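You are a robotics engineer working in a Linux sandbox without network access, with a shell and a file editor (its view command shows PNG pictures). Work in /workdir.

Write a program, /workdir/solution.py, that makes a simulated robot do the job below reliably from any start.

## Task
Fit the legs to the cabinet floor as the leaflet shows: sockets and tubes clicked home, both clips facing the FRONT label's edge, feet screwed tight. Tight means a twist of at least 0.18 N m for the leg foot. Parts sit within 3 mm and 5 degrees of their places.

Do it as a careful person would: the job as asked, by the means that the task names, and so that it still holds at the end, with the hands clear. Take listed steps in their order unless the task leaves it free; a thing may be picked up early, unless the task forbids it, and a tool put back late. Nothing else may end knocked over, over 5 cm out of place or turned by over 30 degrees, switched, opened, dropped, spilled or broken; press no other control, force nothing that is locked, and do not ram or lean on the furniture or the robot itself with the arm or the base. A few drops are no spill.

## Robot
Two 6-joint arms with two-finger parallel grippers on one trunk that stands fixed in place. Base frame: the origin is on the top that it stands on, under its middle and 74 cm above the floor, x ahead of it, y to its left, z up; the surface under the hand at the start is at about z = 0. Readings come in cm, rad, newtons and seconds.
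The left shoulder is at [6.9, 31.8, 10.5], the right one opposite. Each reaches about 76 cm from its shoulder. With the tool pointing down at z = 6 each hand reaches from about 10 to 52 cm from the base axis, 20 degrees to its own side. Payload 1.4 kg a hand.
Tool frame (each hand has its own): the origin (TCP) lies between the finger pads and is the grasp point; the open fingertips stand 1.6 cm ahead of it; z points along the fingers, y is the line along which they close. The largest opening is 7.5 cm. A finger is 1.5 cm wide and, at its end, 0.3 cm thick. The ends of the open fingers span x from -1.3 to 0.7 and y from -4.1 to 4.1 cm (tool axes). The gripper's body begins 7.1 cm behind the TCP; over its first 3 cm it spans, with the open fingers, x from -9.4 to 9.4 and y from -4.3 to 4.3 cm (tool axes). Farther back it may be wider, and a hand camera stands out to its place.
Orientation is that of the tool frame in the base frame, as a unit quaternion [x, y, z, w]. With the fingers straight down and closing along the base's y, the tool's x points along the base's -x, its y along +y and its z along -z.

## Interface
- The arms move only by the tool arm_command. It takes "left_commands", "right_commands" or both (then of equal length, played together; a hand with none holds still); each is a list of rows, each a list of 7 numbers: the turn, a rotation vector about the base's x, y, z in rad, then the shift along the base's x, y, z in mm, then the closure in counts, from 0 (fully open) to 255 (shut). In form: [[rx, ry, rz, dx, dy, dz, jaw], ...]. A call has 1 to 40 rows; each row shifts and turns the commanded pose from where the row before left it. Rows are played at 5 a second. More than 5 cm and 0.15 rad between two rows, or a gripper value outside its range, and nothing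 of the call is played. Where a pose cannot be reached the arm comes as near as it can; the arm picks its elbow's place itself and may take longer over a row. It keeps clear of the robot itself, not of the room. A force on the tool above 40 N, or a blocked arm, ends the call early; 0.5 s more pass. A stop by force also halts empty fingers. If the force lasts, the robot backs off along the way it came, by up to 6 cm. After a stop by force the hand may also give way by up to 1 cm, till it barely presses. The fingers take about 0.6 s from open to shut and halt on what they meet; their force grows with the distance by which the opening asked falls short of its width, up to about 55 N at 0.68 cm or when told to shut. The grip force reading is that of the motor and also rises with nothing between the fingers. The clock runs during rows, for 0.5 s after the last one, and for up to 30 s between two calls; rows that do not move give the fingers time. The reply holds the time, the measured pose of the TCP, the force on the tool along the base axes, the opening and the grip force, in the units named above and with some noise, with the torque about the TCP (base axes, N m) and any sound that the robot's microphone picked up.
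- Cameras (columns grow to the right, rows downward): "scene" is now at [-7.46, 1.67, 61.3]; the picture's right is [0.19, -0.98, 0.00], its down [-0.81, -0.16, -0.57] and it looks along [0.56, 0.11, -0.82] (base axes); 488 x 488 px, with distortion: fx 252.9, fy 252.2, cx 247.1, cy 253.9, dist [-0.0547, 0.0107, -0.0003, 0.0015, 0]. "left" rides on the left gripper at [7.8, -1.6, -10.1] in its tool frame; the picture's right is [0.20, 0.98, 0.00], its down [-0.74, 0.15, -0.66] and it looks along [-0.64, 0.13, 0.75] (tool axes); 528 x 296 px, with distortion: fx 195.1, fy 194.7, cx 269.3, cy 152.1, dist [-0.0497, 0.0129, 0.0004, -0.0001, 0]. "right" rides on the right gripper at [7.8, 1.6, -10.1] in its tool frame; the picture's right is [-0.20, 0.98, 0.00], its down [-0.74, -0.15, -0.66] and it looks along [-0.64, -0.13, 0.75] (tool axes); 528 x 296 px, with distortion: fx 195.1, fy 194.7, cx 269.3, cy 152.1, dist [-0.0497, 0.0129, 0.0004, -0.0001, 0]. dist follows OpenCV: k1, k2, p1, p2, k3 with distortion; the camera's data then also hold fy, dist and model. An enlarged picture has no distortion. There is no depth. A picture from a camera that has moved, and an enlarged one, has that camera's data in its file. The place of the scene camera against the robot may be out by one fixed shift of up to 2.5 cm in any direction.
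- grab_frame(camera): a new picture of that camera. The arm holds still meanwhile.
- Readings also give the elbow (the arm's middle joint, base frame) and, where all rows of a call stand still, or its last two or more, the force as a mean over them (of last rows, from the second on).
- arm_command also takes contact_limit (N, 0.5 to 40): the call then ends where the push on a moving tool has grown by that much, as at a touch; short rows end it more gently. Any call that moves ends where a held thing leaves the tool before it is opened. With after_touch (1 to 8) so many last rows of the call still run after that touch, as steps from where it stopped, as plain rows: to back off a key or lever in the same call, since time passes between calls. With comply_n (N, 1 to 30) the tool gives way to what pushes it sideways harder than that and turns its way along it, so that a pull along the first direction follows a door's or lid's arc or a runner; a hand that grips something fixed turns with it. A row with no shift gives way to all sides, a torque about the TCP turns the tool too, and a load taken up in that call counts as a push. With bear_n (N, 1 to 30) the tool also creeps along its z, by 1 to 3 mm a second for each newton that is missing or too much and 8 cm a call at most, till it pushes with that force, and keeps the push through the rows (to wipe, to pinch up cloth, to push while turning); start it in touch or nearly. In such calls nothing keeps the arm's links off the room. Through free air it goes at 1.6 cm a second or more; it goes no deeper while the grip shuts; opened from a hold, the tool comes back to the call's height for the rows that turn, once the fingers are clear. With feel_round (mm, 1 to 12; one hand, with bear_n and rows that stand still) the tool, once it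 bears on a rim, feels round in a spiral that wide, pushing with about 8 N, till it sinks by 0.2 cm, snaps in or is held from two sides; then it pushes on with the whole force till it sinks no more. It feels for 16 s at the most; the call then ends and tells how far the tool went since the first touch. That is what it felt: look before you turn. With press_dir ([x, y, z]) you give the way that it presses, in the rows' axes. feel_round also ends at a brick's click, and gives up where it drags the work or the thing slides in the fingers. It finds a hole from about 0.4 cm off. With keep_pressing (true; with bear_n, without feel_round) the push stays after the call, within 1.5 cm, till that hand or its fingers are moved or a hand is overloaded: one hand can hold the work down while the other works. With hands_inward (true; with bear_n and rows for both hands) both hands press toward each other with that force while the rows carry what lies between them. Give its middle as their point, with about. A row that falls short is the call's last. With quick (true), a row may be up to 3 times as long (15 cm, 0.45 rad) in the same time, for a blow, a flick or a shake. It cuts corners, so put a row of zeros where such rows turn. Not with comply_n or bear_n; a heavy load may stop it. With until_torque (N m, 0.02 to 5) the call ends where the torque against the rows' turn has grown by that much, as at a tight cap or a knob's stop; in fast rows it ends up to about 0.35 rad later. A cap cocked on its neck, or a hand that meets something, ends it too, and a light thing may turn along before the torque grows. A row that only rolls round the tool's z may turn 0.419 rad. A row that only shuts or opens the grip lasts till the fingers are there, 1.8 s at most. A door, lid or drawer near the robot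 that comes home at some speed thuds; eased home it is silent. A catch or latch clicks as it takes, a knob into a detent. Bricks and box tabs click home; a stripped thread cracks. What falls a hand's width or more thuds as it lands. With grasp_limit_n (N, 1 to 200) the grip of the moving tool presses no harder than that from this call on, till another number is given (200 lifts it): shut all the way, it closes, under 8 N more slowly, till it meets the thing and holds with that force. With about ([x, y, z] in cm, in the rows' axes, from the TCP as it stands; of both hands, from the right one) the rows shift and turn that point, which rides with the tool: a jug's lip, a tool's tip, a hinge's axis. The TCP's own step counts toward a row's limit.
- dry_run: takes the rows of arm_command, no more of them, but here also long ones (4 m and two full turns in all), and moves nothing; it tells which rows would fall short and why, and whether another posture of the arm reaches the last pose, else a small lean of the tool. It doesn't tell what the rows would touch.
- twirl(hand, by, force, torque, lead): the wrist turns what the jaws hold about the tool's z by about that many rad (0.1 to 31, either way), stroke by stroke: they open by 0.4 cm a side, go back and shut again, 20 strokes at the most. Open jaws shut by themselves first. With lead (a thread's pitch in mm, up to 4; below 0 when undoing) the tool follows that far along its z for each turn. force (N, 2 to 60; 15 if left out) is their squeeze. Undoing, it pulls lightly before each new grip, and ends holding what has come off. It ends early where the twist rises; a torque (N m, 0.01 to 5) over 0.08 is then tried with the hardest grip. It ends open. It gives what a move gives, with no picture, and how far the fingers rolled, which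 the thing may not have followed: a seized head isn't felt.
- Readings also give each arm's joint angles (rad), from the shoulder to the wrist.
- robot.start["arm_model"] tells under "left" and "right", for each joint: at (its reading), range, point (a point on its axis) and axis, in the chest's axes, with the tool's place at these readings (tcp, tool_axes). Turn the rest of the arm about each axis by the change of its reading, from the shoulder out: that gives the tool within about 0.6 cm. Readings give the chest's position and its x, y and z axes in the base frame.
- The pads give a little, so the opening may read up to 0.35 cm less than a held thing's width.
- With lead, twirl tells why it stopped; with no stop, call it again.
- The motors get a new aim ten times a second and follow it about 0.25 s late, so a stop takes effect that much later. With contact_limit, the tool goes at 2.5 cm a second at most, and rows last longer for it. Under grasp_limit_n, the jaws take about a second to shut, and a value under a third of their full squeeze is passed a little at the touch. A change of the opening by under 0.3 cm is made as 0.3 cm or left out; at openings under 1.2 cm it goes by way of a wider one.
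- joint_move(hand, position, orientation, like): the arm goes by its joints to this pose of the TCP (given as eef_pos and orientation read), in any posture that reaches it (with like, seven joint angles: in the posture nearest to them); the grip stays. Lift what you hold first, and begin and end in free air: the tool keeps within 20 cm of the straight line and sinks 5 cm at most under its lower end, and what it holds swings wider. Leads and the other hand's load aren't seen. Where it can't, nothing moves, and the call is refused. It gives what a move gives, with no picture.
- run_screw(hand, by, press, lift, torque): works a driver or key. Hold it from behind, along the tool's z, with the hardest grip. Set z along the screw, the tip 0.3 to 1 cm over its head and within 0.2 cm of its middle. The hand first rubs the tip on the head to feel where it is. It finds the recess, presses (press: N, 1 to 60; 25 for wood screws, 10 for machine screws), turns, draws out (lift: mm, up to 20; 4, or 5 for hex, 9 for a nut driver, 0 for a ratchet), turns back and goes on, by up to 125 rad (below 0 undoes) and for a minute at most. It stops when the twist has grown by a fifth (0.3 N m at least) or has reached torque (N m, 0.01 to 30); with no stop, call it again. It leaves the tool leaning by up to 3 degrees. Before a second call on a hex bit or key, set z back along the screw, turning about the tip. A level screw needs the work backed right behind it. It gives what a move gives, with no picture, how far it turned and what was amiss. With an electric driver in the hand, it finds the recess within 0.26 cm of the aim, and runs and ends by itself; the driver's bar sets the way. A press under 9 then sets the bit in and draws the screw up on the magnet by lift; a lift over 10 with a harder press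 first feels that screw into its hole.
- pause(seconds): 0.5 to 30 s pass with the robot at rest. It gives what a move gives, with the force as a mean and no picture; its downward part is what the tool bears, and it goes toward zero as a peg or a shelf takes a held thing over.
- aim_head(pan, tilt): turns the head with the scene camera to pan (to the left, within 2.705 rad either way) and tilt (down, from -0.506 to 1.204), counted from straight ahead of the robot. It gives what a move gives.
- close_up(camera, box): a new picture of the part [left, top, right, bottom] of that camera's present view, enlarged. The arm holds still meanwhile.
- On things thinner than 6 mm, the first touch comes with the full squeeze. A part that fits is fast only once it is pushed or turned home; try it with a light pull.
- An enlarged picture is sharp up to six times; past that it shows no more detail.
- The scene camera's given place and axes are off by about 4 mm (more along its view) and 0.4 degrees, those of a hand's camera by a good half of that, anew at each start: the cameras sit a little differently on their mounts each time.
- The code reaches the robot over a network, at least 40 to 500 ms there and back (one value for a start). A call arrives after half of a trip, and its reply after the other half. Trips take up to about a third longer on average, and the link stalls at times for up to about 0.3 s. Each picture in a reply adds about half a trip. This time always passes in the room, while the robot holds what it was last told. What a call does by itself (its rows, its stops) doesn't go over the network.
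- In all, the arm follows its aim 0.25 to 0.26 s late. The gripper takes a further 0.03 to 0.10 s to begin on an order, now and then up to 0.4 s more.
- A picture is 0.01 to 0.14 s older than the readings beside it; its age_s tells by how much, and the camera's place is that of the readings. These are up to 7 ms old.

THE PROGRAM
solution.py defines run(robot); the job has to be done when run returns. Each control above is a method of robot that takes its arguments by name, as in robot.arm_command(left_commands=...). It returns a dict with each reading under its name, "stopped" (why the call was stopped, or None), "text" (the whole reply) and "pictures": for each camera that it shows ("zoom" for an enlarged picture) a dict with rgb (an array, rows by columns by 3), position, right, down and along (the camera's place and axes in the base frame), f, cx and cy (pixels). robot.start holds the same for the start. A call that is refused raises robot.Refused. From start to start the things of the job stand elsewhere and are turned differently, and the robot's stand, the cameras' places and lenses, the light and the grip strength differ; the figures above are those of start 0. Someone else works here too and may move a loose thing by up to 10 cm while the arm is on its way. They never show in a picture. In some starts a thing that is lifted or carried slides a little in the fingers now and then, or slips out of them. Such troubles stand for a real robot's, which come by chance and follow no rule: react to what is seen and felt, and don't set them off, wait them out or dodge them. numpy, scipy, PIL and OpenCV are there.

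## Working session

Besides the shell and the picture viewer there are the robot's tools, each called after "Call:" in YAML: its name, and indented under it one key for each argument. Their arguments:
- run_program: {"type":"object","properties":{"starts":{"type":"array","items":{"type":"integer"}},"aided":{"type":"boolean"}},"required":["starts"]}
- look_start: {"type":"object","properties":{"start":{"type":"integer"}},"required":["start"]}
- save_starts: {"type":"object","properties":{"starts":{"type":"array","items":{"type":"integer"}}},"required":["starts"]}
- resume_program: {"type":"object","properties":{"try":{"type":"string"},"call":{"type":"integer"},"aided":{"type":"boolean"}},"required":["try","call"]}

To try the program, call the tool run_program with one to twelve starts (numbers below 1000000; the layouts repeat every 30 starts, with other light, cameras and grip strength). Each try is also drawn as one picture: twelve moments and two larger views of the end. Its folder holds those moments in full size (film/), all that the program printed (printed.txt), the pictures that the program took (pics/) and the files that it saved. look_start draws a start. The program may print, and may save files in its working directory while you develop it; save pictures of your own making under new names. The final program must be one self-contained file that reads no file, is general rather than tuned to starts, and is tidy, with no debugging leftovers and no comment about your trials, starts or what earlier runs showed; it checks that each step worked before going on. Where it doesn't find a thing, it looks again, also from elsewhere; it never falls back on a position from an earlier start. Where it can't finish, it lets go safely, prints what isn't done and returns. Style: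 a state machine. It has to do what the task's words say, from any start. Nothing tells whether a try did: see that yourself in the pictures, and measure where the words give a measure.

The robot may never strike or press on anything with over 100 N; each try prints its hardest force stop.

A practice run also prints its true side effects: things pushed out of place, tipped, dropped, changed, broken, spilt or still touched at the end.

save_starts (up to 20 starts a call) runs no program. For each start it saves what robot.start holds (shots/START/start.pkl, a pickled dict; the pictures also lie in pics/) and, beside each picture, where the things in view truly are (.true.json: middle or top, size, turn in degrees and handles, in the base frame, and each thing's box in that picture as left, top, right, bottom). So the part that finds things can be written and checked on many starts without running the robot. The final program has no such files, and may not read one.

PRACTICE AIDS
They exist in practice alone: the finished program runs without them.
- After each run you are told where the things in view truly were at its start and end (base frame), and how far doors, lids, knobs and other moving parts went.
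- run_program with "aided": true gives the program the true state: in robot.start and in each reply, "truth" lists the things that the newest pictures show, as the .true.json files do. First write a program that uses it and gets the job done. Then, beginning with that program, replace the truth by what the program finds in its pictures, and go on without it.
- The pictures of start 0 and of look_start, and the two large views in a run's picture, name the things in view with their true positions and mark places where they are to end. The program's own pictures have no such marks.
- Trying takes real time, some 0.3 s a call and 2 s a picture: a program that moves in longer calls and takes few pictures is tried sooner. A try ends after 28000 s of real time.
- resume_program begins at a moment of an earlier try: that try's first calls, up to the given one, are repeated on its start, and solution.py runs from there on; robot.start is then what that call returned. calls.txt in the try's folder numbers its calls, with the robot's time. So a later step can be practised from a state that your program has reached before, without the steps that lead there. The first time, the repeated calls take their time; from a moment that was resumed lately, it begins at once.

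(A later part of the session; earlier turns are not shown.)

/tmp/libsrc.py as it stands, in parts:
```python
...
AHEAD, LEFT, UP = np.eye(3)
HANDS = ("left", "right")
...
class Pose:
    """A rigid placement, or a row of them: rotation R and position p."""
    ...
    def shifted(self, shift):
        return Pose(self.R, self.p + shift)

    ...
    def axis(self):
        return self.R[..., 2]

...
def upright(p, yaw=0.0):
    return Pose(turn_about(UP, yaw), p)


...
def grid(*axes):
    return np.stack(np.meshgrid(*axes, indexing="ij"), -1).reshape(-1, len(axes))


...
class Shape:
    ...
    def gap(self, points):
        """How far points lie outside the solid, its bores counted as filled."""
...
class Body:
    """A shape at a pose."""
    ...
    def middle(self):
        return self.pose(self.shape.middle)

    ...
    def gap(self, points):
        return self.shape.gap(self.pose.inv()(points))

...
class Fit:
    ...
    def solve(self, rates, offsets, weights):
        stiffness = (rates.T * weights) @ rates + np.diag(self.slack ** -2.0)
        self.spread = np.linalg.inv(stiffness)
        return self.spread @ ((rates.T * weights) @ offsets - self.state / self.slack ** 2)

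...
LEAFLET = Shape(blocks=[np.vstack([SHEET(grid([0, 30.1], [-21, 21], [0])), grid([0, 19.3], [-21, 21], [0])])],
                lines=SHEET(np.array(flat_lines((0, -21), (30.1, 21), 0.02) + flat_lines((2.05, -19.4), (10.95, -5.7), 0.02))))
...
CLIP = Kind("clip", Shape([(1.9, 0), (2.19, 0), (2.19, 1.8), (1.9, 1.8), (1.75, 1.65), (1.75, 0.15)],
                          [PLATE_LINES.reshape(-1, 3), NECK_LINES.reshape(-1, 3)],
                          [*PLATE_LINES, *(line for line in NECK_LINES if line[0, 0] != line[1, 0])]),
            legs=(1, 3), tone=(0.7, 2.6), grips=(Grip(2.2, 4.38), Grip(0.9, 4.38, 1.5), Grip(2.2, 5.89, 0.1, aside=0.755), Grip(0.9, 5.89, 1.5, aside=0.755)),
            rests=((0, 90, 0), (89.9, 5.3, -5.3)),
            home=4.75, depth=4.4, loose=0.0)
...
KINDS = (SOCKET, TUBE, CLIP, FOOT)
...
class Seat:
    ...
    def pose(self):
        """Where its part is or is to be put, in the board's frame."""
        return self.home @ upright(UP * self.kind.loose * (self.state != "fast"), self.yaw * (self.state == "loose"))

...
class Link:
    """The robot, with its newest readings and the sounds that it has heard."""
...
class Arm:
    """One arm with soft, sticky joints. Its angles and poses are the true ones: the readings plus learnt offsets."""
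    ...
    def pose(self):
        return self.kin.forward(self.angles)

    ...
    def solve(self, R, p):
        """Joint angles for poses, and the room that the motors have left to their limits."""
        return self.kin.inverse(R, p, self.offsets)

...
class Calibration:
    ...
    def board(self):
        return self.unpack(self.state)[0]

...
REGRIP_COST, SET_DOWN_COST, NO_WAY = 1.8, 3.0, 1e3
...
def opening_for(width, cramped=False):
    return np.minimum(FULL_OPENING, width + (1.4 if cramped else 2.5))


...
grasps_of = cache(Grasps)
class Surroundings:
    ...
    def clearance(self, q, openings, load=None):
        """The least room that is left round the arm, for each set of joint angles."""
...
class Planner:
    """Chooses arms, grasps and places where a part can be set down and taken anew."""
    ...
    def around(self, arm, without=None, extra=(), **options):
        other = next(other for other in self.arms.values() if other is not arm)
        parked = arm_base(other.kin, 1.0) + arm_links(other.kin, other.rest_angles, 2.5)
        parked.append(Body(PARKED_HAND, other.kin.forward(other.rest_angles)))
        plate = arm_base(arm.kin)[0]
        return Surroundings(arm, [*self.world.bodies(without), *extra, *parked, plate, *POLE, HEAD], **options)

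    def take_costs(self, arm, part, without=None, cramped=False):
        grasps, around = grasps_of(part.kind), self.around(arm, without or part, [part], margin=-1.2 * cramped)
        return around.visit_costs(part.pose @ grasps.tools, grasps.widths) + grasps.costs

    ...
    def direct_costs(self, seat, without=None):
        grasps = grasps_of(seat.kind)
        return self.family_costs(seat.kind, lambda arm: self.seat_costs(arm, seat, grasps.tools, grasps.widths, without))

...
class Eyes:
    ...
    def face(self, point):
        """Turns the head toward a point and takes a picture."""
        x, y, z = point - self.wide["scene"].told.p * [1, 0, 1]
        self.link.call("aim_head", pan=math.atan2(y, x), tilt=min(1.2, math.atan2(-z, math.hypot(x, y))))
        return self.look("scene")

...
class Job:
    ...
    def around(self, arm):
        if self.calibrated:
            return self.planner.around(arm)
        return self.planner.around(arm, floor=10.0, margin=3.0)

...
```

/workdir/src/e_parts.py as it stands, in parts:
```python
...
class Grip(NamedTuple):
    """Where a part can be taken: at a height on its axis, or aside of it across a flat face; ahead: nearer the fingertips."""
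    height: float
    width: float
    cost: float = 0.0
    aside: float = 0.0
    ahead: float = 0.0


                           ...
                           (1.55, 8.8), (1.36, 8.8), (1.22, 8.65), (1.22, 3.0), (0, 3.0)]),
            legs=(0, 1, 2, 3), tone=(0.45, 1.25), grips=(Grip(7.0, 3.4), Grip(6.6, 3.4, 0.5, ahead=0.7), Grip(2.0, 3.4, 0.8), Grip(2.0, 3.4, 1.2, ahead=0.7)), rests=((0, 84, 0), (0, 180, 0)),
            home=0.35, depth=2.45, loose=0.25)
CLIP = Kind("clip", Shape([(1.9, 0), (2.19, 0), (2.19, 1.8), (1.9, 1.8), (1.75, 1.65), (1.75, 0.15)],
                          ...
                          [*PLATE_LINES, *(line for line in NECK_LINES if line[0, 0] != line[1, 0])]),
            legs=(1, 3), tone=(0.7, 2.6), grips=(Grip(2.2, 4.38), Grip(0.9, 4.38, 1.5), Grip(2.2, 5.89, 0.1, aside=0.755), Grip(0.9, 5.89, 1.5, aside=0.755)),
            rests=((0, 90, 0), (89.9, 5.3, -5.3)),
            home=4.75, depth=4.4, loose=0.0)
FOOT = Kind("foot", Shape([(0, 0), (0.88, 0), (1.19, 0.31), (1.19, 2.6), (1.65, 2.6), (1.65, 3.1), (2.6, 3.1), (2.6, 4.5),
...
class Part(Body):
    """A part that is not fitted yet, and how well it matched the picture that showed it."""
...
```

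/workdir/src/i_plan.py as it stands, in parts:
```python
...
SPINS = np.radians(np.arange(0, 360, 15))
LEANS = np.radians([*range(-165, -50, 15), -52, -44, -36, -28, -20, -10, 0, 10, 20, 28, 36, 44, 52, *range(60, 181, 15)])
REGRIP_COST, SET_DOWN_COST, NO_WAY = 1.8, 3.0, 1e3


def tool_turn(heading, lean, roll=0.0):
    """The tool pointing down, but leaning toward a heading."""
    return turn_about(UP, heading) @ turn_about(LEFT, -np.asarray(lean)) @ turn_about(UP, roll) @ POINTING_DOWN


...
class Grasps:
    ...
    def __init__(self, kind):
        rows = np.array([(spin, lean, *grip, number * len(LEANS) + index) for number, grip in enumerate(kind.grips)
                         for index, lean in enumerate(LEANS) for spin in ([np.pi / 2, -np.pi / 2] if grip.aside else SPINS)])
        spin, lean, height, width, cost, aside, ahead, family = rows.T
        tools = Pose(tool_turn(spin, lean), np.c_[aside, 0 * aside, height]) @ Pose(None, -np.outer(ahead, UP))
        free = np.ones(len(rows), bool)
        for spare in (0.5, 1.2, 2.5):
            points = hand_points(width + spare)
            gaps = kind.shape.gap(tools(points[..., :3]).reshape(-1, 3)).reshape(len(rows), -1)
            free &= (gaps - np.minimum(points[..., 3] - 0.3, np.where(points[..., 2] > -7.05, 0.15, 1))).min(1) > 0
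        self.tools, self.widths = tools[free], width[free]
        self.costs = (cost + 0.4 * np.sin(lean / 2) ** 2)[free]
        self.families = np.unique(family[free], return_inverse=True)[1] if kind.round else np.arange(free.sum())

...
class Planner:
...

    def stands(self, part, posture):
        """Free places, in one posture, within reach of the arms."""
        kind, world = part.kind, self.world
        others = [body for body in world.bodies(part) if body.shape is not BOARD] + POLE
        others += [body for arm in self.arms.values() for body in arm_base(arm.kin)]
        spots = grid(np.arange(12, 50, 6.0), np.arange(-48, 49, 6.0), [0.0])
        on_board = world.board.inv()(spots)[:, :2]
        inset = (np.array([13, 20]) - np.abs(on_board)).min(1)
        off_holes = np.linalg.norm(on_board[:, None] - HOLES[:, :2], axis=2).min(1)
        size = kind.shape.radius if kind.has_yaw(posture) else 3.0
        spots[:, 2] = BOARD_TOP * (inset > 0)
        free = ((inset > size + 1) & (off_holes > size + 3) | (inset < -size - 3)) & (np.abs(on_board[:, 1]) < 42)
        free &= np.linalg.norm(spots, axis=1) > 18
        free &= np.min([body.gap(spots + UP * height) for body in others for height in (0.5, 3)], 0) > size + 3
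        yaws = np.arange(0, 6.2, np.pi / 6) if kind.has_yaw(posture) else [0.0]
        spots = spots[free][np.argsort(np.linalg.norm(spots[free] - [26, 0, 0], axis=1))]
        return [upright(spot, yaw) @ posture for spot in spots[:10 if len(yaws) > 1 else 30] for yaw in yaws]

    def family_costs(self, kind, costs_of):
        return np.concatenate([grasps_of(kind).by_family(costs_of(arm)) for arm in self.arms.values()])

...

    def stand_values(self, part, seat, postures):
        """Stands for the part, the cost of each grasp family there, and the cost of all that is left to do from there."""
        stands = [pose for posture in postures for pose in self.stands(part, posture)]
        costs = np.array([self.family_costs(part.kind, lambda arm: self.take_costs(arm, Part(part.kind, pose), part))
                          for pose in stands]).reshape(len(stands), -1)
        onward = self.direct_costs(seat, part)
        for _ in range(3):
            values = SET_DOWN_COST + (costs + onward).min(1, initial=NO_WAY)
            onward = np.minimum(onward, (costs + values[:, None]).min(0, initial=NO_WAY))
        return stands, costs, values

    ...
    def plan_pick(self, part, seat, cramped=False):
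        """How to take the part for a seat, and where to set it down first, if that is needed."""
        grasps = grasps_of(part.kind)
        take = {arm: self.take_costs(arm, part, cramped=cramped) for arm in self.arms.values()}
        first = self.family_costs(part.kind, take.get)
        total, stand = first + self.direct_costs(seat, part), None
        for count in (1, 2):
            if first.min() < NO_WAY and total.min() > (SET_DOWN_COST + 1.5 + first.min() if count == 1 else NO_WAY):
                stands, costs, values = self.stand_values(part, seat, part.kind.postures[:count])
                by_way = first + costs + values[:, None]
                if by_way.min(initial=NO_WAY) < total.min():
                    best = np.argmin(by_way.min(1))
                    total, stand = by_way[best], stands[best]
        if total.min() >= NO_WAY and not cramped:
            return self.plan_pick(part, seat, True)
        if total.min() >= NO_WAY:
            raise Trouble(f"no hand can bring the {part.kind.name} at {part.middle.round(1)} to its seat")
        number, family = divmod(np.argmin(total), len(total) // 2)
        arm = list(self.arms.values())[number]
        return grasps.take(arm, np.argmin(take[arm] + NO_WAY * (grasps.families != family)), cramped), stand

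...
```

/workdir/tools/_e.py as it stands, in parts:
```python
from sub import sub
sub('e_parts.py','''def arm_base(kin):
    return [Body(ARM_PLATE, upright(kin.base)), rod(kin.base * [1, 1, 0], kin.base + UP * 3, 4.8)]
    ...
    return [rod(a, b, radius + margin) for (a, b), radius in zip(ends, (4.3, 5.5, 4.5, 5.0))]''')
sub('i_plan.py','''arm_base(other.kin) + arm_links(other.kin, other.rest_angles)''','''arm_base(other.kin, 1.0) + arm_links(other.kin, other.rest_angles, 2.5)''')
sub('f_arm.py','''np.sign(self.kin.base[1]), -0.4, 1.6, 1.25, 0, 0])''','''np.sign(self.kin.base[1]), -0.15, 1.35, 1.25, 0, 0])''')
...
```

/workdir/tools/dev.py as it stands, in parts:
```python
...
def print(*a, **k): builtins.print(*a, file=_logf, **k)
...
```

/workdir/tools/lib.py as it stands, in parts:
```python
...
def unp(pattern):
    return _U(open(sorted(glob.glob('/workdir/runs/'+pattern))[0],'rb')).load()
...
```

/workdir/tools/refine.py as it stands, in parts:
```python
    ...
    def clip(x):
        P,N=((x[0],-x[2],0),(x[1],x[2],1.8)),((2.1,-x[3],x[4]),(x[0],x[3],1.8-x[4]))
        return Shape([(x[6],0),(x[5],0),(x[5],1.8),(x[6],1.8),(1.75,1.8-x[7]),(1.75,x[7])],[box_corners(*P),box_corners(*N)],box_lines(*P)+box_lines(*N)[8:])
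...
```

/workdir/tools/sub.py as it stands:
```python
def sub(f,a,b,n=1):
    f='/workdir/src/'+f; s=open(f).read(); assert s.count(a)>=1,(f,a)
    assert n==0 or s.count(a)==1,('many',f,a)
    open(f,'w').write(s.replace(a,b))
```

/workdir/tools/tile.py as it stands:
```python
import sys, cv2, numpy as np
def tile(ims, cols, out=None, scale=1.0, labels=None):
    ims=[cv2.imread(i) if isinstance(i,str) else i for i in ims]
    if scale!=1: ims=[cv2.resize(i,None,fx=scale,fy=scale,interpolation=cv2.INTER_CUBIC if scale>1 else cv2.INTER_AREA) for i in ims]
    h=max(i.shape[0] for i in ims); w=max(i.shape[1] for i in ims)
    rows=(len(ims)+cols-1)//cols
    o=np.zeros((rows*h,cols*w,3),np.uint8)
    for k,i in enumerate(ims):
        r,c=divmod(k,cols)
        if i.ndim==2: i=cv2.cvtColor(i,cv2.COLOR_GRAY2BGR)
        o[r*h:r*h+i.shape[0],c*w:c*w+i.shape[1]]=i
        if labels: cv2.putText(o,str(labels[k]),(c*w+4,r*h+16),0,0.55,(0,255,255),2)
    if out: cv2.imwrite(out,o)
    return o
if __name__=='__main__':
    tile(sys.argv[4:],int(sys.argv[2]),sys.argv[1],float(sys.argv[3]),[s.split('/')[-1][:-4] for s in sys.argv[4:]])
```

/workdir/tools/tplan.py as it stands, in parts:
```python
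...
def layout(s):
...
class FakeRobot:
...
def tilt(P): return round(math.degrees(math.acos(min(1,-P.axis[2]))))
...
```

```bash
cd /workdir && ls runs/032_start12 | head -5; ls runs/032_start12/*.pkl | tr '\n' ' '; sed -n 1,400p runs/032_start12/log.txt | grep -n -A12 "no hand can" | head -40 | cut -c1-330; ls runs/032_start12/film runs/032_start12/*.png | grep -v '/f[0-9]' | head -30; ls runs | tail -12
```

```text
calls.txt
drag.txt
f001_add.png
f002_add.png
f003_add.png
runs/032_start12/s0003.pkl runs/032_start12/s0032.pkl runs/032_start12/s0061.pkl runs/032_start12/s0070.pkl runs/032_start12/s0071.pkl runs/032_start12/s0075.pkl runs/032_start12/s0081.pkl runs/032_start12/s0087.pkl runs/032_start12/s0095.pkl runs/032_start12/s0096.pkl runs/032_start12/s0100.pkl runs/032_start12/s0105.pkl runs/032_start12/s0109.pkl runs/032_start12/s0115.pkl runs/032_start12/s0116.pkl runs/032_start12/s0124.pkl runs/032_start12/s0129.pkl runs/032_start12/s0134.pkl runs/032_start12/s0140.pkl runs/032_start12/s0141.pkl runs/032_start12/s0145.pkl runs/032_start12/s0150.pkl runs/032_start12/s0155.pkl runs/032_start12/s0161.pkl runs/032_start12/s0162.pkl runs/032_start12/s0166.pkl runs/032_start12/s0172.pkl runs/032_start12/s0177.pkl runs/032_start12/s0185.pkl runs/032_start12/s0186.pkl runs/032_start12/s0194.pkl runs/032_start12/s0200.pkl runs/032_start12/s0205.pkl runs/032_start12/s0208.pkl runs/032_start12/s0216.pkl runs/032_start12/s0217.pkl runs/032_start12/s0221.pkl runs/032_start12/s0230.pkl runs/032_start12/s0238.pkl runs/032_start12/s0242.pkl runs/032_start12/s0250.pkl runs/032_start12/s0251.pkl runs/032_start12/s0255.pkl runs/032_start12/s0261.pkl runs/032_start12/s0266.pkl runs/032_start12/s0274.pkl runs/032_start12/s0275.pkl runs/032_start12/s0283.pkl runs/032_start12/s0289.pkl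 runs/032_start12/s0296.pkl runs/032_start12/s0298.pkl runs/032_start12/s0324.pkl runs/032_start12/s0343.pkl runs/032_start12/s0362.pkl runs/032_start12/s0381.pkl runs/032_start12/s0400.pkl runs/032_start12/s0419.pkl runs/032_start12/s0438.pkl runs/032_start12/s0457.pkl runs/032_start12/s0476.pkl runs/032_start12/s0495.pkl runs/032_start12/s0514.pkl runs/032_start12/s0533.pkl runs/032_start12/s0552.pkl runs/032_start12/s0571.pkl runs/032_start12/s0590.pkl runs/032_start12/s0609.pkl runs/032_start12/s0628.pkl runs/032_start12/s0647.pkl runs/032_start12/s0666.pkl runs/032_start12/s0685.pkl runs/032_start12/s0704.pkl runs/032_start12/s0723.pkl runs/032_start12/s0742.pkl runs/032_start12/s0761.pkl runs/032_start12/stock0061.pkl runs/032_start12/stock0324.pkl runs/032_start12/stock0343.pkl runs/032_start12/stock0362.pkl runs/032_start12/stock0381.pkl runs/032_start12/stock0400.pkl runs/032_start12/stock0419.pkl runs/032_start12/stock0438.pkl runs/032_start12/stock0457.pkl runs/032_start12/stock0476.pkl runs/032_start12/stock0495.pkl runs/032_start12/stock0514.pkl runs/032_start12/stock0533.pkl runs/032_start12/stock0552.pkl runs/032_start12/stock0571.pkl runs/032_start12/stock0590.pkl runs/032_start12/stock0609.pkl runs/032_start12/stock0628.pkl runs/032_start12/stock0647.pkl runs/032_start12/stock0666.pkl runs/032_start12/stock0685.pkl runs/032_start12/stock0704.pkl runs/032_start12/stock0723.pkl runs/032_start12/stock0742.pkl runs/032_start12/stock0761.pkl 190:Setback: no hand can bring the clip at [56.7 48.2  0.9] to its seat
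191-[296] t=458 RECOVER 
192-      truth [('floor', 32.0, 21.0, 1.1, 0), ('clip', 56.3, 48.0, 0.9, 0), ('clip', 23.7, 35.6, 7.7, 0), ('socket', 24.5, 6.5, 3.0, 0), ('tube', 40.0, 6.5, 6.8, 0), ('foot', 36.8, -32.3, 2.3, 0), ('socket', 40.0, 35.5, 3.0, 0), ('tube', 40.0, 35.5, 6.8, 0), ('foot', 54.1, -16.6, 2.3, 0), ('socket', 24.5, 35.5, 3.0, 0), ('tube
193-[298] t=468 SURVEY 
194-[324] t=491 TAKE_STOCK 
195-     board [32.49 21.14  2.  ] 0.005 leaflet [51.39 21.95  0.  ] holder [ 35.47 -17.95   2.2 ]
196-      [('clip', 56.7, 48.2, 0, 0.82), ('foot', 14.1, -17.1, 0, 0.78), ('foot', 10.6, -1.3, 0, 0.72), ('foot', 54.7, -16.3, 0, 0.66), ('foot', 37.4, -31.9, 0, 0.65)] cpu 5.2
197:Setback: no hand can bring the clip at [56.7 48.2  0.9] to its seat
198-[324] t=491 RECOVER 
199-      truth [('floor', 32.0, 21.0, 1.1, 0), ('clip', 56.3, 48.0, 0.9, 0), ('clip', 23.7, 35.6, 7.7, 0), ('socket', 24.5, 6.5, 3.0, 0), ('tube', 40.0, 6.5, 6.8, 0), ('foot', 36.8, -32.3, 2.3, 0), ('socket', 40.0, 35.5, 3.0, 0), ('tube', 40.0, 35.5, 6.8, 0), ('foot', 54.1, -16.6, 2.3, 0), ('socket', 24.5, 35.5, 3.0, 0), ('tube
200-[324] t=491 SURVEY 
201-[343] t=515 TAKE_STOCK 
202-     board [32.5  21.15  2.  ] 0.005 leaflet [51.38 21.94  0.  ] holder [ 35.46 -18.01   2.2 ]
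203-      [('clip', 56.7, 48.2, 0, 0.82), ('foot', 14.1, -17.1, 0, 0.77), ('foot', 10.6, -1.3, 0, 0.73), ('foot', 37.4, -31.9, 0, 0.65), ('foot', 54.6, -16.3, 0, 0.64)] cpu 5.3
204:Setback: no hand can bring the clip at [56.7 48.2  0.9] to its seat
205-[343] t=515 RECOVER 
206-      truth [('floor', 32.0, 21.0, 1.1, 0), ('clip', 56.3, 48.0, 0.9, 0), ('clip', 23.7, 35.6, 7.7, 0), ('socket', 24.5, 6.5, 3.0, 0), ('tube', 40.0, 6.5, 6.8, 0), ('foot', 36.8, -32.3, 2.3, 0), ('socket', 40.0, 35.5, 3.0, 0), ('tube', 40.0, 35.5, 6.8, 0), ('foot', 54.1, -16.6, 2.3, 0), ('socket', 24.5, 35.5, 3.0, 0), ('tube
207-[343] t=515 SURVEY 
208-[362] t=539 TAKE_STOCK 
209-     board [32.49 21.16  2.  ] 0.005 leaflet [51.4  21.95  0.  ] holder [ 35.46 -17.9    2.2 ]
210-      [('clip', 56.7, 48.2, 0, 0.81), ('foot', 14.1, -17.1, 0, 0.77), ('foot', 10.6, -1.3, 0, 0.73), ('foot', 37.4, -31.9, 0, 0.65), ('foot', 54.6, -16.3, 0, 0.65)] cpu 5.0
211:Setback: no hand can bring the clip at [56.7 48.2  0.9] to its seat
212-[362] t=539 RECOVER 
213-      truth [('floor', 32.0, 21.0, 1.1, 0), ('clip', 56.3, 48.0, 0.9, 0), ('clip', 23.7, 35.6, 7.7, 0), ('socket', 24.5, 6.5, 3.0, 0), ('tube', 40.0, 6.5, 6.8, 0), ('foot', 36.8, -32.3, 2.3, 0), ('socket', 40.0, 35.5, 3.0, 0), ('tube', 40.0, 35.5, 6.8, 0), ('foot', 54.1, -16.6, 2.3, 0), ('socket', 24.5, 35.5, 3.0, 0), ('tube
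214-[362] t=539 SURVEY 
215-[381] t=562 TAKE_STOCK 
216-     board [32.49 21.15  2.  ] 0.005 leaflet [51.41 21.95  0.  ] holder [ 35.47 -17.99   2.2 ]
217-      [('clip', 56.7, 48.2, 0, 0.81), ('foot', 14.1, -17.1, 0, 0.79), ('foot', 10.6, -1.3, 0, 0.73), ('foot', 54.6, -16.3, 0, 0.67), ('foot', 37.4, -31.9, 0, 0.64)] cpu 5.1
218:Setback: no hand can bring the clip at [56.7 48.2  0.9] to its seat
219-[381] t=562 RECOVER 
220-      truth [('floor', 32.0, 21.0, 1.1, 0), ('clip', 56.3, 48.0, 0.9, 0), ('clip', 23.7, 35.6, 7.7, 0), ('socket', 24.5, 6.5, 3.0, 0), ('tube', 40.0, 6.5, 6.8, 0), ('foot', 36.8, -32.3, 2.3, 0), ('socket', 40.0, 35.5, 3.0, 0), ('tube', 40.0, 35.5, 6.8, 0), ('foot', 54.1, -16.6, 2.3, 0), ('socket', 24.5, 35.5, 3.0, 0), ('tube
221-[381] t=562 SURVEY 
222-[400] t=586 TAKE_STOCK 
223-     board [32.49 21.14  2.  ] 0.005 leaflet [51.4  21.95  0.  ] holder [ 35.47 -17.98   2.2 ]
224-      [('clip', 56.7, 48.2, 0, 0.81), ('foot', 14.1, -17.1, 0, 0.79), ('foot', 10.6, -1.3, 0, 0.72), ('foot', 54.6, -16.2, 0, 0.67), ('foot', 37.4, -31.9, 0, 0.64)] cpu 5.1
225:Setback: no hand can bring the clip at [56.7 48.2  0.9] to its seat
226-[400] t=586 RECOVER 
227-      truth [('floor', 32.0, 21.0, 1.1, 0), ('clip', 56.3, 48.0, 0.9, 0), ('clip', 23.7, 35.6, 7.7, 0), ('socket', 24.5, 6.5, 3.0, 0), ('tube', 40.0, 6.5, 6.8, 0), ('foot', 36.8, -32.3, 2.3, 0), ('socket', 40.0, 35.5, 3.0, 0), ('tube', 40.0, 35.5, 6.8, 0), ('foot', 54.1, -16.6, 2.3, 0), ('socket', 24.5, 35.5, 3.0, 0), ('tube
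228-[400] t=586 SURVEY 
229-[419] t=610 TAKE_STOCK 
runs/032_start12/film.png

runs/032_start12/film:
00_0s.png
01_650s.png
02_777s.png
03_858s.png
04_894s.png
05_942s.png
06_991s.png
07_1002s.png
08_1027s.png
09_1052s.png
10_1077s.png
11_1086s.png
027_start1
028_start1
029_start1
030_start1
031_start0
031_start10
032_start12
032_start15
032_start17
032_start18
032_start2
032_start3
```

View /workdir/runs/032_start12/film/11_1086s.png

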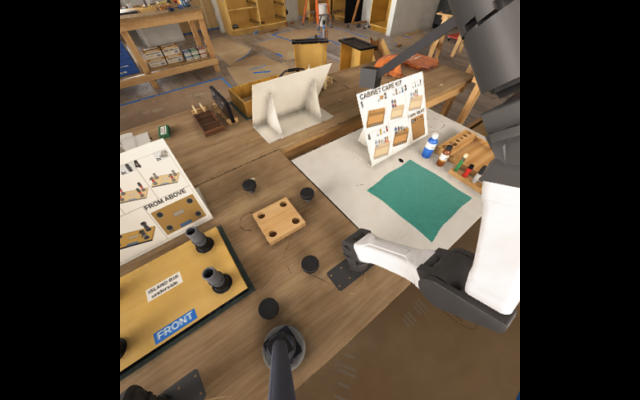

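```bash
cd /workdir/tools && cat > t12.py <<'E'
from lib import *
name,job=unp('032_start12/s0296.pkl')
W=job.world; PL=job.planner
part=[p for p in W.parts if p.kind is CLIP][0]; seat=job.seat
print(part.pose.p,np.degrees(part.pose.yaw),W.leaflet.p,np.degrees(W.leaflet.yaw))
arm=job.arms['left']; G=grasps_of(CLIP)
tools=part.pose@G.tools
lean=np.arccos(np.clip(-tools.axis[:,2],-1,1)); slant=np.abs(tools.R[:,2,1])
for h in (0,2.5,5):
    q,room=arm.solve(tools.R,tools.p+UP*h); ok=(lean<1.2)&(room>0.0)
    print(h,ok.sum())
q,room=arm.solve(tools.R,tools.p)
ar=PL.around(arm,part,[part],margin=-1.2)
idx=np.nonzero((lean<1.2)&(room>-0.05))[0]
cl=ar.clearance(q[idx],opening_for(G.widths[idx],True))
for i,c in zip(idx,cl):
    print(i,G.widths[i],round(np.degrees(lean[i])),np.degrees(np.arctan2(tools.axis[i,1],tools.axis[i,0])).round(),tools.p[i],room[i].round(2),arm.solve(tools.R[i],tools.p[i]+UP*5)[1].round(2),q[i],round(c,2))
for cr in (False,True): print(cr,[PL.take_costs(a,part,cramped=cr).min() for a in job.arms.values()])
E
python3 t12.py
```

```text
[56.024 47.918 -0.04 ] 20.416856379204727 [51.371 21.929  0.   ] 0.27093093848749217
0 58
2.5 58
5 50
118 4.38 20 20.0 [56.024 47.918  2.16 ] 0.13 -0.06 [ 0.344  0.975  0.799  1.018 -0.004 -0.012] -0.76
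119 4.38 20 35.0 [56.024 47.918  2.16 ] 0.12 -0.11 [ 0.336  0.986  0.778  1.042 -0.095 -0.266] -0.92
120 4.38 20 50.0 [56.024 47.918  2.16 ] 0.09 -0.15 [ 0.329  1.018  0.713  1.11  -0.18  -0.524] -0.46
126 4.38 20 -10.0 [56.024 47.918  2.16 ] 0.09 -0.15 [0.359 1.014 0.721 1.101 0.173 0.499] -0.85
127 4.38 20 5.0 [56.024 47.918  2.16 ] 0.12 -0.1 [0.351 0.984 0.782 1.038 0.087 0.242] -0.37
128 4.38 28 20.0 [56.024 47.918  2.16 ] 0.31 0.22 [ 0.343  0.791  1.163  0.698 -0.006 -0.012] -0.54
129 4.38 28 35.0 [56.024 47.918  2.16 ] 0.3 0.21 [ 0.322  0.804  1.138  0.729 -0.137 -0.263] -0.94
130 4.38 28 50.0 [56.024 47.918  2.16 ] 0.26 0.16 [ 0.304  0.841  1.065  0.815 -0.259 -0.521] -1.02
138 4.38 28 -10.0 [56.024 47.918  2.16 ] 0.27 0.17 [0.383 0.837 1.075 0.805 0.248 0.496] -0.7
139 4.38 28 5.0 [56.024 47.918  2.16 ] 0.3 0.21 [0.364 0.802 1.143 0.723 0.125 0.239] -0.3
140 4.38 36 20.0 [56.024 47.918  2.16 ] 0.44 0.38 [ 0.342  0.668  1.426  0.42  -0.008 -0.011] -0.68
141 4.38 36 35.0 [56.024 47.918  2.16 ] 0.43 0.36 [ 0.308  0.683  1.397  0.457 -0.18  -0.253] -1.21
142 4.38 36 50.0 [56.024 47.918  2.16 ] 0.39 0.31 [ 0.278  0.726  1.313  0.564 -0.339 -0.508] -1.52
150 4.38 36 -10.0 [56.024 47.918  2.16 ] 0.39 0.32 [0.408 0.72  1.323 0.55  0.325 0.483] -0.29
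151 4.38 36 5.0 [56.024 47.918  2.16 ] 0.43 0.36 [0.376 0.68  1.402 0.45  0.164 0.23 ] -0.26
152 4.38 44 20.0 [56.024 47.918  2.16 ] 0.55 0.49 [ 0.342  0.581  1.641  0.152 -0.01  -0.011] -0.63
153 4.38 44 35.0 [56.024 47.918  2.16 ] 0.53 0.48 [ 0.294  0.597  1.608  0.195 -0.223 -0.237] -1.45
154 4.38 44 50.0 [56.024 47.918  2.16 ] 0.49 0.43 [ 0.251  0.644  1.514  0.32  -0.421 -0.482] -1.96
162 4.38 44 -10.0 [56.024 47.918  2.16 ] 0.49 0.43 [0.433 0.638 1.526 0.305 0.403 0.458] 0.07
163 4.38 44 5.0 [56.024 47.918  2.16 ] 0.54 0.48 [0.39  0.594 1.614 0.188 0.204 0.215] -0.23
164 4.38 52 20.0 [56.024 47.918  2.16 ] 0.64 0.59 [ 0.341  0.526  1.823 -0.114 -0.012 -0.009] -1.95
165 4.38 52 35.0 [56.024 47.918  2.16 ] 0.62 0.58 [ 0.279  0.542  1.788 -0.068 -0.265 -0.214] -2.44
166 4.38 52 50.0 [56.024 47.918  2.16 ] 0.57 0.52 [ 0.224  0.592  1.686  0.071 -0.501 -0.442] -2.33
174 4.38 52 -10.0 [56.024 47.918  2.16 ] 0.58 0.53 [0.459 0.585 1.699 0.054 0.48  0.419] -0.44
175 4.38 52 5.0 [56.024 47.918  2.16 ] 0.63 0.58 [ 0.403  0.539  1.794 -0.076  0.242  0.194] -0.44
176 4.38 60 20.0 [56.024 47.918  2.16 ] 0.72 0.68 [ 0.34   0.503  1.976 -0.385 -0.014 -0.008] -2.29
177 4.38 60 35.0 [56.024 47.918  2.16 ] 0.7 0.66 [ 0.264  0.52   1.939 -0.337 -0.305 -0.183] -2.49
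178 4.38 60 50.0 [56.024 47.918  2.16 ] 0.65 0.61 [ 0.199  0.568  1.833 -0.192 -0.577 -0.385] -2.49
184 4.38 60 -10.0 [56.024 47.918  2.16 ] 0.65 0.61 [ 0.483  0.562  1.846 -0.21   0.552  0.364] -2.29
185 4.38 60 5.0 [56.024 47.918  2.16 ] 0.7 0.66 [ 0.417  0.517  1.946 -0.345  0.278  0.165] -2.29
349 4.38 20 20.0 [56.024 47.918  0.86 ] 0.16 0.02 [ 0.344  0.974  0.853  0.966 -0.004 -0.012] -0.91
350 4.38 20 35.0 [56.024 47.918  0.86 ] 0.15 -0.0 [ 0.336  0.984  0.833  0.989 -0.095 -0.266] -0.92
351 4.38 20 50.0 [56.024 47.918  0.86 ] 0.12 -0.08 [ 0.329  1.013  0.774  1.054 -0.18  -0.524] -0.91
357 4.38 20 -10.0 [56.024 47.918  0.86 ] 0.12 -0.06 [0.359 1.009 0.782 1.046 0.173 0.499] -0.91
358 4.38 20 5.0 [56.024 47.918  0.86 ] 0.15 0.0 [0.351 0.982 0.836 0.985 0.087 0.242] -0.91
359 4.38 28 20.0 [56.024 47.918  0.86 ] 0.33 0.25 [ 0.343  0.801  1.198  0.654 -0.006 -0.012] -0.95
360 4.38 28 35.0 [56.024 47.918  0.86 ] 0.32 0.24 [ 0.322  0.814  1.174  0.684 -0.137 -0.263] -1.34
361 4.38 28 50.0 [56.024 47.918  0.86 ] 0.28 0.19 [ 0.304  0.849  1.103  0.769 -0.259 -0.521] -1.02
367 4.38 28 -10.0 [56.024 47.918  0.86 ] 0.29 0.2 [0.383 0.845 1.112 0.759 0.248 0.496] -0.89
368 4.38 28 5.0 [56.024 47.918  0.86 ] 0.32 0.24 [0.364 0.811 1.178 0.679 0.125 0.239] -0.89
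369 4.38 36 20.0 [56.024 47.918  0.86 ] 0.46 0.4 [ 0.342  0.684  1.453  0.377 -0.008 -0.011] -0.96
370 4.38 36 35.0 [56.024 47.918  0.86 ] 0.44 0.38 [ 0.308  0.698  1.425  0.414 -0.18  -0.253] -1.35
371 4.38 36 50.0 [56.024 47.918  0.86 ] 0.4 0.33 [ 0.278  0.74   1.342  0.52  -0.339 -0.508] -1.52
377 4.38 36 -10.0 [56.024 47.918  0.86 ] 0.41 0.34 [0.408 0.734 1.352 0.507 0.325 0.483] -0.84
378 4.38 36 5.0 [56.024 47.918  0.86 ] 0.44 0.38 [0.376 0.696 1.43  0.407 0.164 0.23 ] -0.84
379 4.38 44 20.0 [56.024 47.918  0.86 ] 0.56 0.51 [ 0.342  0.602  1.663  0.109 -0.01  -0.011] -1.88
380 4.38 44 35.0 [56.024 47.918  0.86 ] 0.55 0.49 [ 0.294  0.617  1.631  0.152 -0.223 -0.237] -1.88
381 4.38 44 50.0 [56.024 47.918  0.86 ] 0.5 0.44 [ 0.251  0.663  1.538  0.278 -0.421 -0.482] -1.96
385 4.38 44 -10.0 [56.024 47.918  0.86 ] 0.5 0.45 [0.433 0.657 1.55  0.262 0.403 0.458] -0.76
386 4.38 44 5.0 [56.024 47.918  0.86 ] 0.55 0.5 [0.39  0.614 1.637 0.144 0.204 0.215] -0.76
387 4.38 52 20.0 [56.024 47.918  0.86 ] 0.65 0.61 [ 0.341  0.552  1.841 -0.158 -0.012 -0.009] -1.95
388 4.38 52 35.0 [56.024 47.918  0.86 ] 0.63 0.59 [ 0.279  0.568  1.806 -0.111 -0.265 -0.214] -2.57
389 4.38 52 50.0 [56.024 47.918  0.86 ] 0.58 0.54 [ 0.224  0.615  1.706  0.029 -0.501 -0.442] -2.33
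393 4.38 52 -10.0 [56.024 47.918  0.86 ] 0.59 0.54 [0.459 0.609 1.718 0.011 0.48  0.419] -1.74
394 4.38 52 5.0 [56.024 47.918  0.86 ] 0.64 0.59 [ 0.403  0.565  1.812 -0.12   0.242  0.194] -1.74
395 4.38 60 20.0 [56.024 47.918  0.86 ] 0.72 0.69 [ 0.34   0.535  1.99  -0.43  -0.014 -0.008] -3.59
396 4.38 60 35.0 [56.024 47.918  0.86 ] 0.71 0.67 [ 0.264  0.551  1.953 -0.382 -0.305 -0.183] -3.59
400 4.38 60 5.0 [56.024 47.918  0.86 ] 0.71 0.68 [ 0.417  0.548  1.96  -0.39   0.278  0.165] -3.59
False [np.float64(1000.0), np.float64(1000.0)]
True [np.float64(1.3974023176784978), np.float64(1000.0)]
```

```bash
cd /workdir/tools && cat > t13.py <<'E'
from tplan import *
for s in range(20):
    W=layout(s); L=Body(LEAFLET,upright([W.board.p[0]+19.3,W.board.p[1]+0.7,0]))
    out=[]
    for p in W.parts:
        g=L.gap(p.middle[None])[0]
        if g<9 or p.middle[0]>52 or p.middle[0]<10: out.append('%s(%.0f,%.0f)g%.1f'%(p.kind.name,*p.middle[:2],g))
    print(s,W.board.p[:2],len(W.parts),' '.join(out))
E
python3 t13.py; grep -h "leaflet \[" ../runs/03[12]*/log.txt | awk '!s[$0]++' | cut -c1-100 | head -20
```

```text
0 [32. 21.] 14 clip(52,48)g4.9 clip(54,59)g16.5 foot(53,-10)g10.9 tube(46,-5)g6.8 foot(54,-22)g22.6
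1 [ 32. -19.] 14 clip(42,10)g8.9 clip(53,20)g17.0 foot(58,-57)g17.3 tube(52,-45)g6.1 foot(9,-44)g42.6
2 [ 32. -19.] 14 clip(47,8)g5.2 foot(52,-71)g31.3 foot(61,-52)g12.4 tube(50,-46)g6.3
3 [ 32. -19.] 14 clip(44,10)g7.4 clip(54,18)g15.3 tube(51,-46)g6.6
4 [ 32. -19.] 14 clip(50,9)g6.5 tube(48,-46)g6.7
5 [ 32. -19.] 14 clip(44,11)g8.7 foot(58,-46)g6.8 foot(10,-55)g41.7 tube(47,-48)g9.0
6 [ 32. -19.] 14 clip(45,9)g6.4 clip(54,11)g8.6 foot(54,-54)g14.4 tube(50,-44)g5.0 foot(58,-63)g24.1
7 [ 27. -19.] 13 clip(47,9)g6.4 foot(1,-57)g45.2 tube(41,-46)g6.7
8 [ 32. -19.] 14 clip(53,9)g6.8 clip(58,19)g16.3 foot(54,-58)g18.8 tube(50,-47)g8.1
9 [ 32. -14.] 13 clip(45,14)g6.4 clip(56,19)g11.3 tube(49,-40)g6.1
10 [32. -9.] 14 clip(54,18)g4.8 clip(45,21)g8.2 tube(51,-37)g7.6 foot(54,-49)g19.8
11 [ 32. -19.] 14 clip(48,11)g8.6 clip(56,19)g15.9 tube(49,-46)g7.1
12 [32. 21.] 14 clip(56,48)g5.3 foot(54,-17)g17.3 foot(10,-1)g41.4 tube(51,-6)g7.0
13 [32. 21.] 14 clip(43,49)g8.6 foot(57,-21)g21.9 tube(52,-4)g4.8
14 [32. -9.] 14 clip(47,20)g7.1 foot(54,-48)g18.8 tube(47,-35)g6.1
15 [ 32. -19.] 14 foot(53,-57)g18.1
16 [ 27. -19.] 13 
17 [ 32. -19.] 14 clip(51,9)g6.3 foot(56,-52)g13.1 tube(54,-45)g5.3
18 [ 32. -19.] 14 clip(50,9)g6.0 foot(57,-66)g26.4 tube(48,-46)g7.0 foot(55,-54)g15.0
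19 [ 32. -19.] 13 clip(45,9)g6.3 clip(58,9)g6.6 foot(53,-47)g7.3 tube(46,-45)g7.1
     board [32.74 21.07  2.  ] 0.005 leaflet [50.94 20.7   0.  ] holder [ 35.56 -18.38   2.2 ]
     board [31.89 -8.33  2.  ] 0.021 leaflet [51.33 -7.91  0.  ] holder [ 35.12 -47.78   2.2 ]
     board [31.86 -8.33  2.  ] 0.018 leaflet [51.32 -7.94  0.  ] holder [ 35.1  -47.73   2.2 ]
     board [32.48 21.24  2.  ] 0.005 leaflet [51.37 21.93  0.  ] holder [ 35.22 -18.1    2.2 ]
     board [32.49 21.14  2.  ] 0.005 leaflet [51.39 21.95  0.  ] holder [ 35.47 -17.95   2.2 ]
     board [32.5  21.15  2.  ] 0.005 leaflet [51.38 21.94  0.  ] holder [ 35.46 -18.01   2.2 ]
     board [32.49 21.16  2.  ] 0.005 leaflet [51.4  21.95  0.  ] holder [ 35.46 -17.9    2.2 ]
     board [32.49 21.15  2.  ] 0.005 leaflet [51.41 21.95  0.  ] holder [ 35.47 -17.99   2.2 ]
     board [32.49 21.14  2.  ] 0.005 leaflet [51.4  21.95  0.  ] holder [ 35.47 -17.98   2.2 ]
     board [32.49 21.16  2.  ] 0.005 leaflet [51.39 21.94  0.  ] holder [ 35.46 -17.91   2.2 ]
     board [32.49 21.16  2.  ] 0.005 leaflet [51.4  21.95  0.  ] holder [ 35.46 -17.95   2.2 ]
     board [32.49 21.15  2.  ] 0.005 leaflet [51.39 21.95  0.  ] holder [ 35.47 -17.93   2.2 ]
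     board [32.5  21.15  2.  ] 0.005 leaflet [51.38 21.95  0.  ] holder [ 35.48 -17.95   2.2 ]
     board [32.5  21.16  2.  ] 0.005 leaflet [51.4  21.94  0.  ] holder [ 35.48 -18.01   2.2 ]
     board [32.49 21.15  2.  ] 0.005 leaflet [51.41 21.95  0.  ] holder [ 35.46 -17.97   2.2 ]
     board [32.5  21.16  2.  ] 0.005 leaflet [51.41 21.96 -0.  ] holder [ 35.48 -17.93   2.2 ]
     board [32.49 21.15  2.  ] 0.005 leaflet [51.4  21.95  0.  ] holder [ 35.47 -17.93   2.2 ]
     board [32.49 21.15  2.  ] 0.005 leaflet [51.39 21.94  0.  ] holder [ 35.49 -17.98   2.2 ]
     board [32.49 21.15  2.  ] 0.005 leaflet [51.41 21.97 -0.  ] holder [ 35.46 -17.96   2.2 ]
     board [32.5  21.16  2.  ] 0.005 leaflet [51.4  21.95  0.  ] holder [ 35.46 -17.99   2.2 ]
```

```bash
cd /workdir/tools && cat > t14.py <<'E'
from tplan import *
rng=np.random.default_rng(0)
for s in range(20):
    W=layout(s); W.leaflet=upright([W.board.p[0]+19.0,W.board.p[1]+0.6,0])
    link=Link(FakeRobot(s)); arms={h:Arm(link,h) for h in HANDS}; PL=Planner(W,arms); out=[]
    allparts=list(W.parts)
    for p in allparts:
        order=KINDS.index(p.kind)
        W.parts=[o for o in allparts if KINDS.index(o.kind)>order or o is p]
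        for seat in W.seats: seat.state='fast' if KINDS.index(seat.kind)<order else 'empty'
        res=[]; base=p.pose
        for k in range(5):
            p.pose=base.shifted(np.r_[rng.uniform(-1,1,2)*(k>0),0]); p.__dict__={a:b for a,b in p.__dict__.items() if a in('kind','score','shape','pose')}
            n=min(PL.take_costs(a,p).min() for a in arms.values())
            res.append('n' if n<NO_WAY else 'c' if min(PL.take_costs(a,p,cramped=True).min() for a in arms.values())<NO_WAY else 'X')
            if k==1 and res==['n','n'] and Body(LEAFLET,W.leaflet).gap(p.middle[None])[0]>10: break
        p.pose=base
        if set(res)!={'n'}: out.append('%s(%.0f,%.0f)t%d %s'%(p.kind.name,*p.middle[:2],180-tilt(p.pose),''.join(res)))
    print(s,' | '.join(out),flush=True)
E
time python3 t14.py
```

```text
0 
1 
2 
3 
4 
5 
6 
7 
8 
9 
10 foot(14,-20)t63 ccccc
11 
12 clip(56,48)t0 ccccc
13 
14 
15 
16 
17 
18 
19 
real	0m26.367s
user	0m30.982s
sys	0m0.176s
```

```bash
cd /workdir/tools && cat sub.py && cat > e1.py <<'E'
from sub import sub
sub('i_plan.py','''REGRIP_COST, SET_DOWN_COST, NO_WAY = 1.8, 3.0, 1e3
''','''REGRIP_COST, SET_DOWN_COST, NO_WAY = 1.8, 3.0, 1e3
STAND_CHOICES = ((1, 10), (2, 10), (1, 80))
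''')
sub('i_plan.py','''    def stands(self, part, posture):
        """Free places, in one posture, within reach of the arms."""''','''    def stands(self, part, posture, count):
        """Free places for the part in one posture, those between the arms first."""''')
sub('i_plan.py','''spots = grid(np.arange(12, 50, 6.0), np.arange(-48, 49, 6.0), [0.0])''','''spots = grid(np.arange(12, 50, 6.0), np.arange(-60, 61, 6.0), [0.0])''')
sub('i_plan.py','''for spot in spots[:10 if len(yaws) > 1 else 30] for yaw in yaws]''','''for spot in spots[:count if len(yaws) > 1 else 3 * count] for yaw in yaws]''')
sub('i_plan.py','''    def stand_values(self, part, seat, postures):
        """Stands for the part, the cost of each grasp family there, and the cost of all that is left to do from there."""
        stands = [pose for posture in postures for pose in self.stands(part, posture)]''','''    def stand_values(self, part, seat, postures, count):
        """Stands for the part, the cost of each grasp family there, and the cost of all that is left to do from there."""
        stands = [pose for posture in part.kind.postures[:postures] for pose in self.stands(part, posture, count)]''')
sub('i_plan.py','''        for count in (1, 2):
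            if first.min() < NO_WAY and total.min() > (SET_DOWN_COST + 1.5 + first.min() if count == 1 else NO_WAY):
                stands, costs, values = self.stand_values(part, seat, part.kind.postures[:count])''','''        for choice in STAND_CHOICES:
            good_enough = SET_DOWN_COST + 1.5 + first.min() if choice is STAND_CHOICES[0] else NO_WAY
            if first.min() < NO_WAY and total.min() > good_enough:
                stands, costs, values = self.stand_values(part, seat, *choice)''')
sub('i_plan.py','''        for count in (1, 2):
            stands, _, values = self.stand_values(part, seat, part.kind.postures[:count])''','''        for choice in STAND_CHOICES:
            stands, _, values = self.stand_values(part, seat, *choice)''')
E
python3 e1.py && cat > t12.py <<'E'
from lib import *
name,job=unp('032_start12/s0296.pkl')
W=job.world; PL=job.planner
part=[p for p in W.parts if p.kind is CLIP][0]; seat=job.seat
t0=time.time()
print(len(PL.stands(part,CLIP.postures[0],80)))
take,stand=PL.plan_pick(part,seat); print(time.time()-t0,take.arm.side,take.width,take.opening,(part.pose@take.tool).axis,stand.p,stand.yaw)
E
python3 t12.py
```

```text
def sub(f,a,b,n=1):
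    f='/workdir/src/'+f; s=open(f).read(); assert s.count(a)>=1,(f,a)
    assert n==0 or s.count(a)==1,('many',f,a)
    open(f,'w').write(s.replace(a,b))
228Traceback (most recent call last):
  File "/workdir/tools/t12.py", line 7, in <module>
    take,stand=PL.plan_pick(part,seat); print(time.time()-t0,take.arm.side,take.width,take.opening,(part.pose@take.tool).axis,stand.p,stand.yaw)
               ~~~~~~~~~~~~^^^^^^^^^^^
  File "/tmp/libsrc.py", line 1513, in plan_pick
    return self.plan_pick(part, seat, True)
           ~~~~~~~~~~~~~~^^^^^^^^^^^^^^^^^^
  File "/tmp/libsrc.py", line 1515, in plan_pick
    raise Trouble(f"no hand can bring the {part.kind.name} at {part.middle.round(1)} to its seat")
lib.Trouble: no hand can bring the clip at [56.7 48.2  0.9] to its seat
```

```bash
cd /workdir/tools && cat > t12.py <<'E'
from lib import *
name,job=unp('032_start12/s0296.pkl')
W=job.world; PL=job.planner
part=[p for p in W.parts if p.kind is CLIP][0]; seat=job.seat; print(seat)
st=PL.stands(part,CLIP.postures[0],80); print(np.array([s.p[:2] for s in st[::12]]).tolist())
arm=job.arms['left']; G=grasps_of(CLIP)
c=PL.take_costs(arm,part,cramped=True); idx=np.nonzero(c<NO_WAY)[0]; print(idx,c[idx])
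stands,costs,values=PL.stand_values(part,seat,1,80)
for i in idx: print(i,[(stands[k].p[:2].tolist(),round(np.degrees(stands[k].yaw)),costs[k,i].round(1),values[k].round(1)) for k in np.nonzero(costs[:,i]<NO_WAY)[0]])
print(np.sort(values)[:10], PL.direct_costs(seat,part).min())
E
python3 t12.py
```

```text
the front right clip
[[30.0, 18.0], [36.0, 18.0], [30.0, 24.0], [36.0, 24.0], [12.0, 48.0], [24.0, 54.0], [30.0, 54.0], [18.0, 54.0], [36.0, 54.0], [12.0, 54.0], [42.0, 54.0], [48.0, 54.0], [24.0, 60.0], [30.0, 60.0], [18.0, 60.0], [36.0, 60.0], [12.0, 60.0], [42.0, 60.0], [48.0, 60.0]]
[162] [1.397]
162 []
[3.414 3.414 3.414 3.414 3.415 3.415 3.415 3.415 3.415 3.416] 0.034202248219099195
```

```bash
cd /workdir/tools && cat > e2.py <<'E'
from sub import sub
sub('e_parts.py','''    """Where a part can be taken: at a height on its axis, or aside of it across a flat face; ahead: nearer the fingertips."""
    height: float
    width: float
    cost: float = 0.0
    aside: float = 0.0
    ahead: float = 0.0
''','''    """Where a part can be taken: at a height on its axis or aside of it, and so far ahead toward the fingertips.
    flat: only across the part's flat face."""
    height: float
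    width: float
    cost: float = 0.0
    aside: float = 0.0
    ahead: float = 0.0
    flat: bool = False
''')
sub('e_parts.py','''            legs=(1, 3), tone=(0.7, 2.6), grips=(Grip(2.2, 4.38), Grip(0.9, 4.38, 1.5), Grip(2.2, 5.89, 0.1, aside=0.755), Grip(0.9, 5.89, 1.5, aside=0.755)),
            rests=((0, 90, 0), (89.9, 5.3, -5.3)),
''','''            legs=(1, 3), tone=(0.7, 2.6), rests=((0, 90, 0), (89.9, 5.3, -5.3)),
            grips=(Grip(2.2, 4.38), Grip(0.9, 4.38, 1.5), Grip(1.5, 0.75, 2.5, aside=1.82, ahead=0.8),
                   Grip(2.2, 5.89, 0.1, aside=0.755, flat=True), Grip(0.9, 5.89, 1.5, aside=0.755, flat=True)),
''')
sub('e_parts.py','''            legs=(0, 1, 2, 3), tone=(0.45, 1.25), grips=(Grip(7.0, 3.4), Grip(6.6, 3.4, 0.5, ahead=0.7), Grip(2.0, 3.4, 0.8), Grip(2.0, 3.4, 1.2, ahead=0.7)), rests=((0, 84, 0), (0, 180, 0)),
''','''            legs=(0, 1, 2, 3), tone=(0.45, 1.25), rests=((0, 84, 0), (0, 180, 0)),
            grips=(Grip(7.0, 3.4), Grip(6.6, 3.4, 0.5, ahead=0.7), Grip(2.0, 3.4, 0.8), Grip(2.0, 3.4, 1.2, ahead=0.7)),
''')
sub('i_plan.py','''        rows = np.array([(spin, lean, *grip, number * len(LEANS) + index) for number, grip in enumerate(kind.grips)
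                         for index, lean in enumerate(LEANS) for spin in ([np.pi / 2, -np.pi / 2] if grip.aside else SPINS)])
        spin, lean, height, width, cost, aside, ahead, family = rows.T
        tools = Pose(tool_turn(spin, lean), np.c_[aside, 0 * aside, height]) @ Pose(None, -np.outer(ahead, UP))
''','''        grips = [*kind.grips, *(grip._replace(aside=-grip.aside) for grip in kind.grips if grip.aside)]
        rows = np.array([(spin, lean, *grip, number * len(LEANS) + index)
                         for number, grip in enumerate(grips) for index, lean in enumerate(LEANS)
                         for spin in ([-np.sign(grip.aside) * np.pi / 2] if grip.flat else SPINS)])
        spin, lean, height, width, cost, aside, ahead, _, family = rows.T
        tools = Pose(tool_turn(spin, lean), np.outer(height, UP)) @ Pose(None, np.c_[0 * aside, aside, -ahead])
''')
sub('i_plan.py','''    def stand_values(self, part, seat, postures, count):
''','''    def stand_values(self, part, seat, postures, count, cramped=False):
''')
sub('i_plan.py','''        costs = np.array([self.family_costs(part.kind, lambda arm: self.take_costs(arm, Part(part.kind, pose), part))
''','''        costs = np.array([self.family_costs(part.kind, lambda arm: self.take_costs(arm, Part(part.kind, pose), part, cramped))
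''')
sub('i_plan.py','''self.stand_values(part, seat, *choice)
                by_way''','''self.stand_values(part, seat, *choice, cramped)
                by_way''')
E
python3 e2.py && cat > t12.py <<'E'
from lib import *
name,job=unp('032_start12/s0296.pkl')
W=job.world; PL=job.planner
part=[p for p in W.parts if p.kind is CLIP][0]; seat=job.seat
G=grasps_of(CLIP); print(len(G.widths),[(w,int((G.widths==w).sum())) for w in np.unique(G.widths)])
m=G.widths==5.89; print(np.unique(G.tools.p[m].round(2),axis=0))
m=G.widths==0.75; print(np.unique(np.degrees(np.arccos(-G.tools.axis[m,2])).round()))
t0=time.time()
take,stand=PL.plan_pick(part,seat); print(time.time()-t0,take.arm.side,take.width,take.opening,(part.pose@take.tool).axis,(part.pose@take.tool).p,stand.p,stand.yaw)
E
python3 t12.py
```

```text
565 [(np.float64(4.38), 445), (np.float64(5.89), 120)]
[[ 0.75 -0.    0.9 ]
 [ 0.75  0.    2.2 ]
 [ 0.76 -0.    0.9 ]
 [ 0.76  0.    2.2 ]]
[]
3.695918083190918 left 4.38 5.779999999999999 [ 0.685 -0.116 -0.719] [56.024 47.918  2.16 ] [30. 24.  2.] 0.0
```

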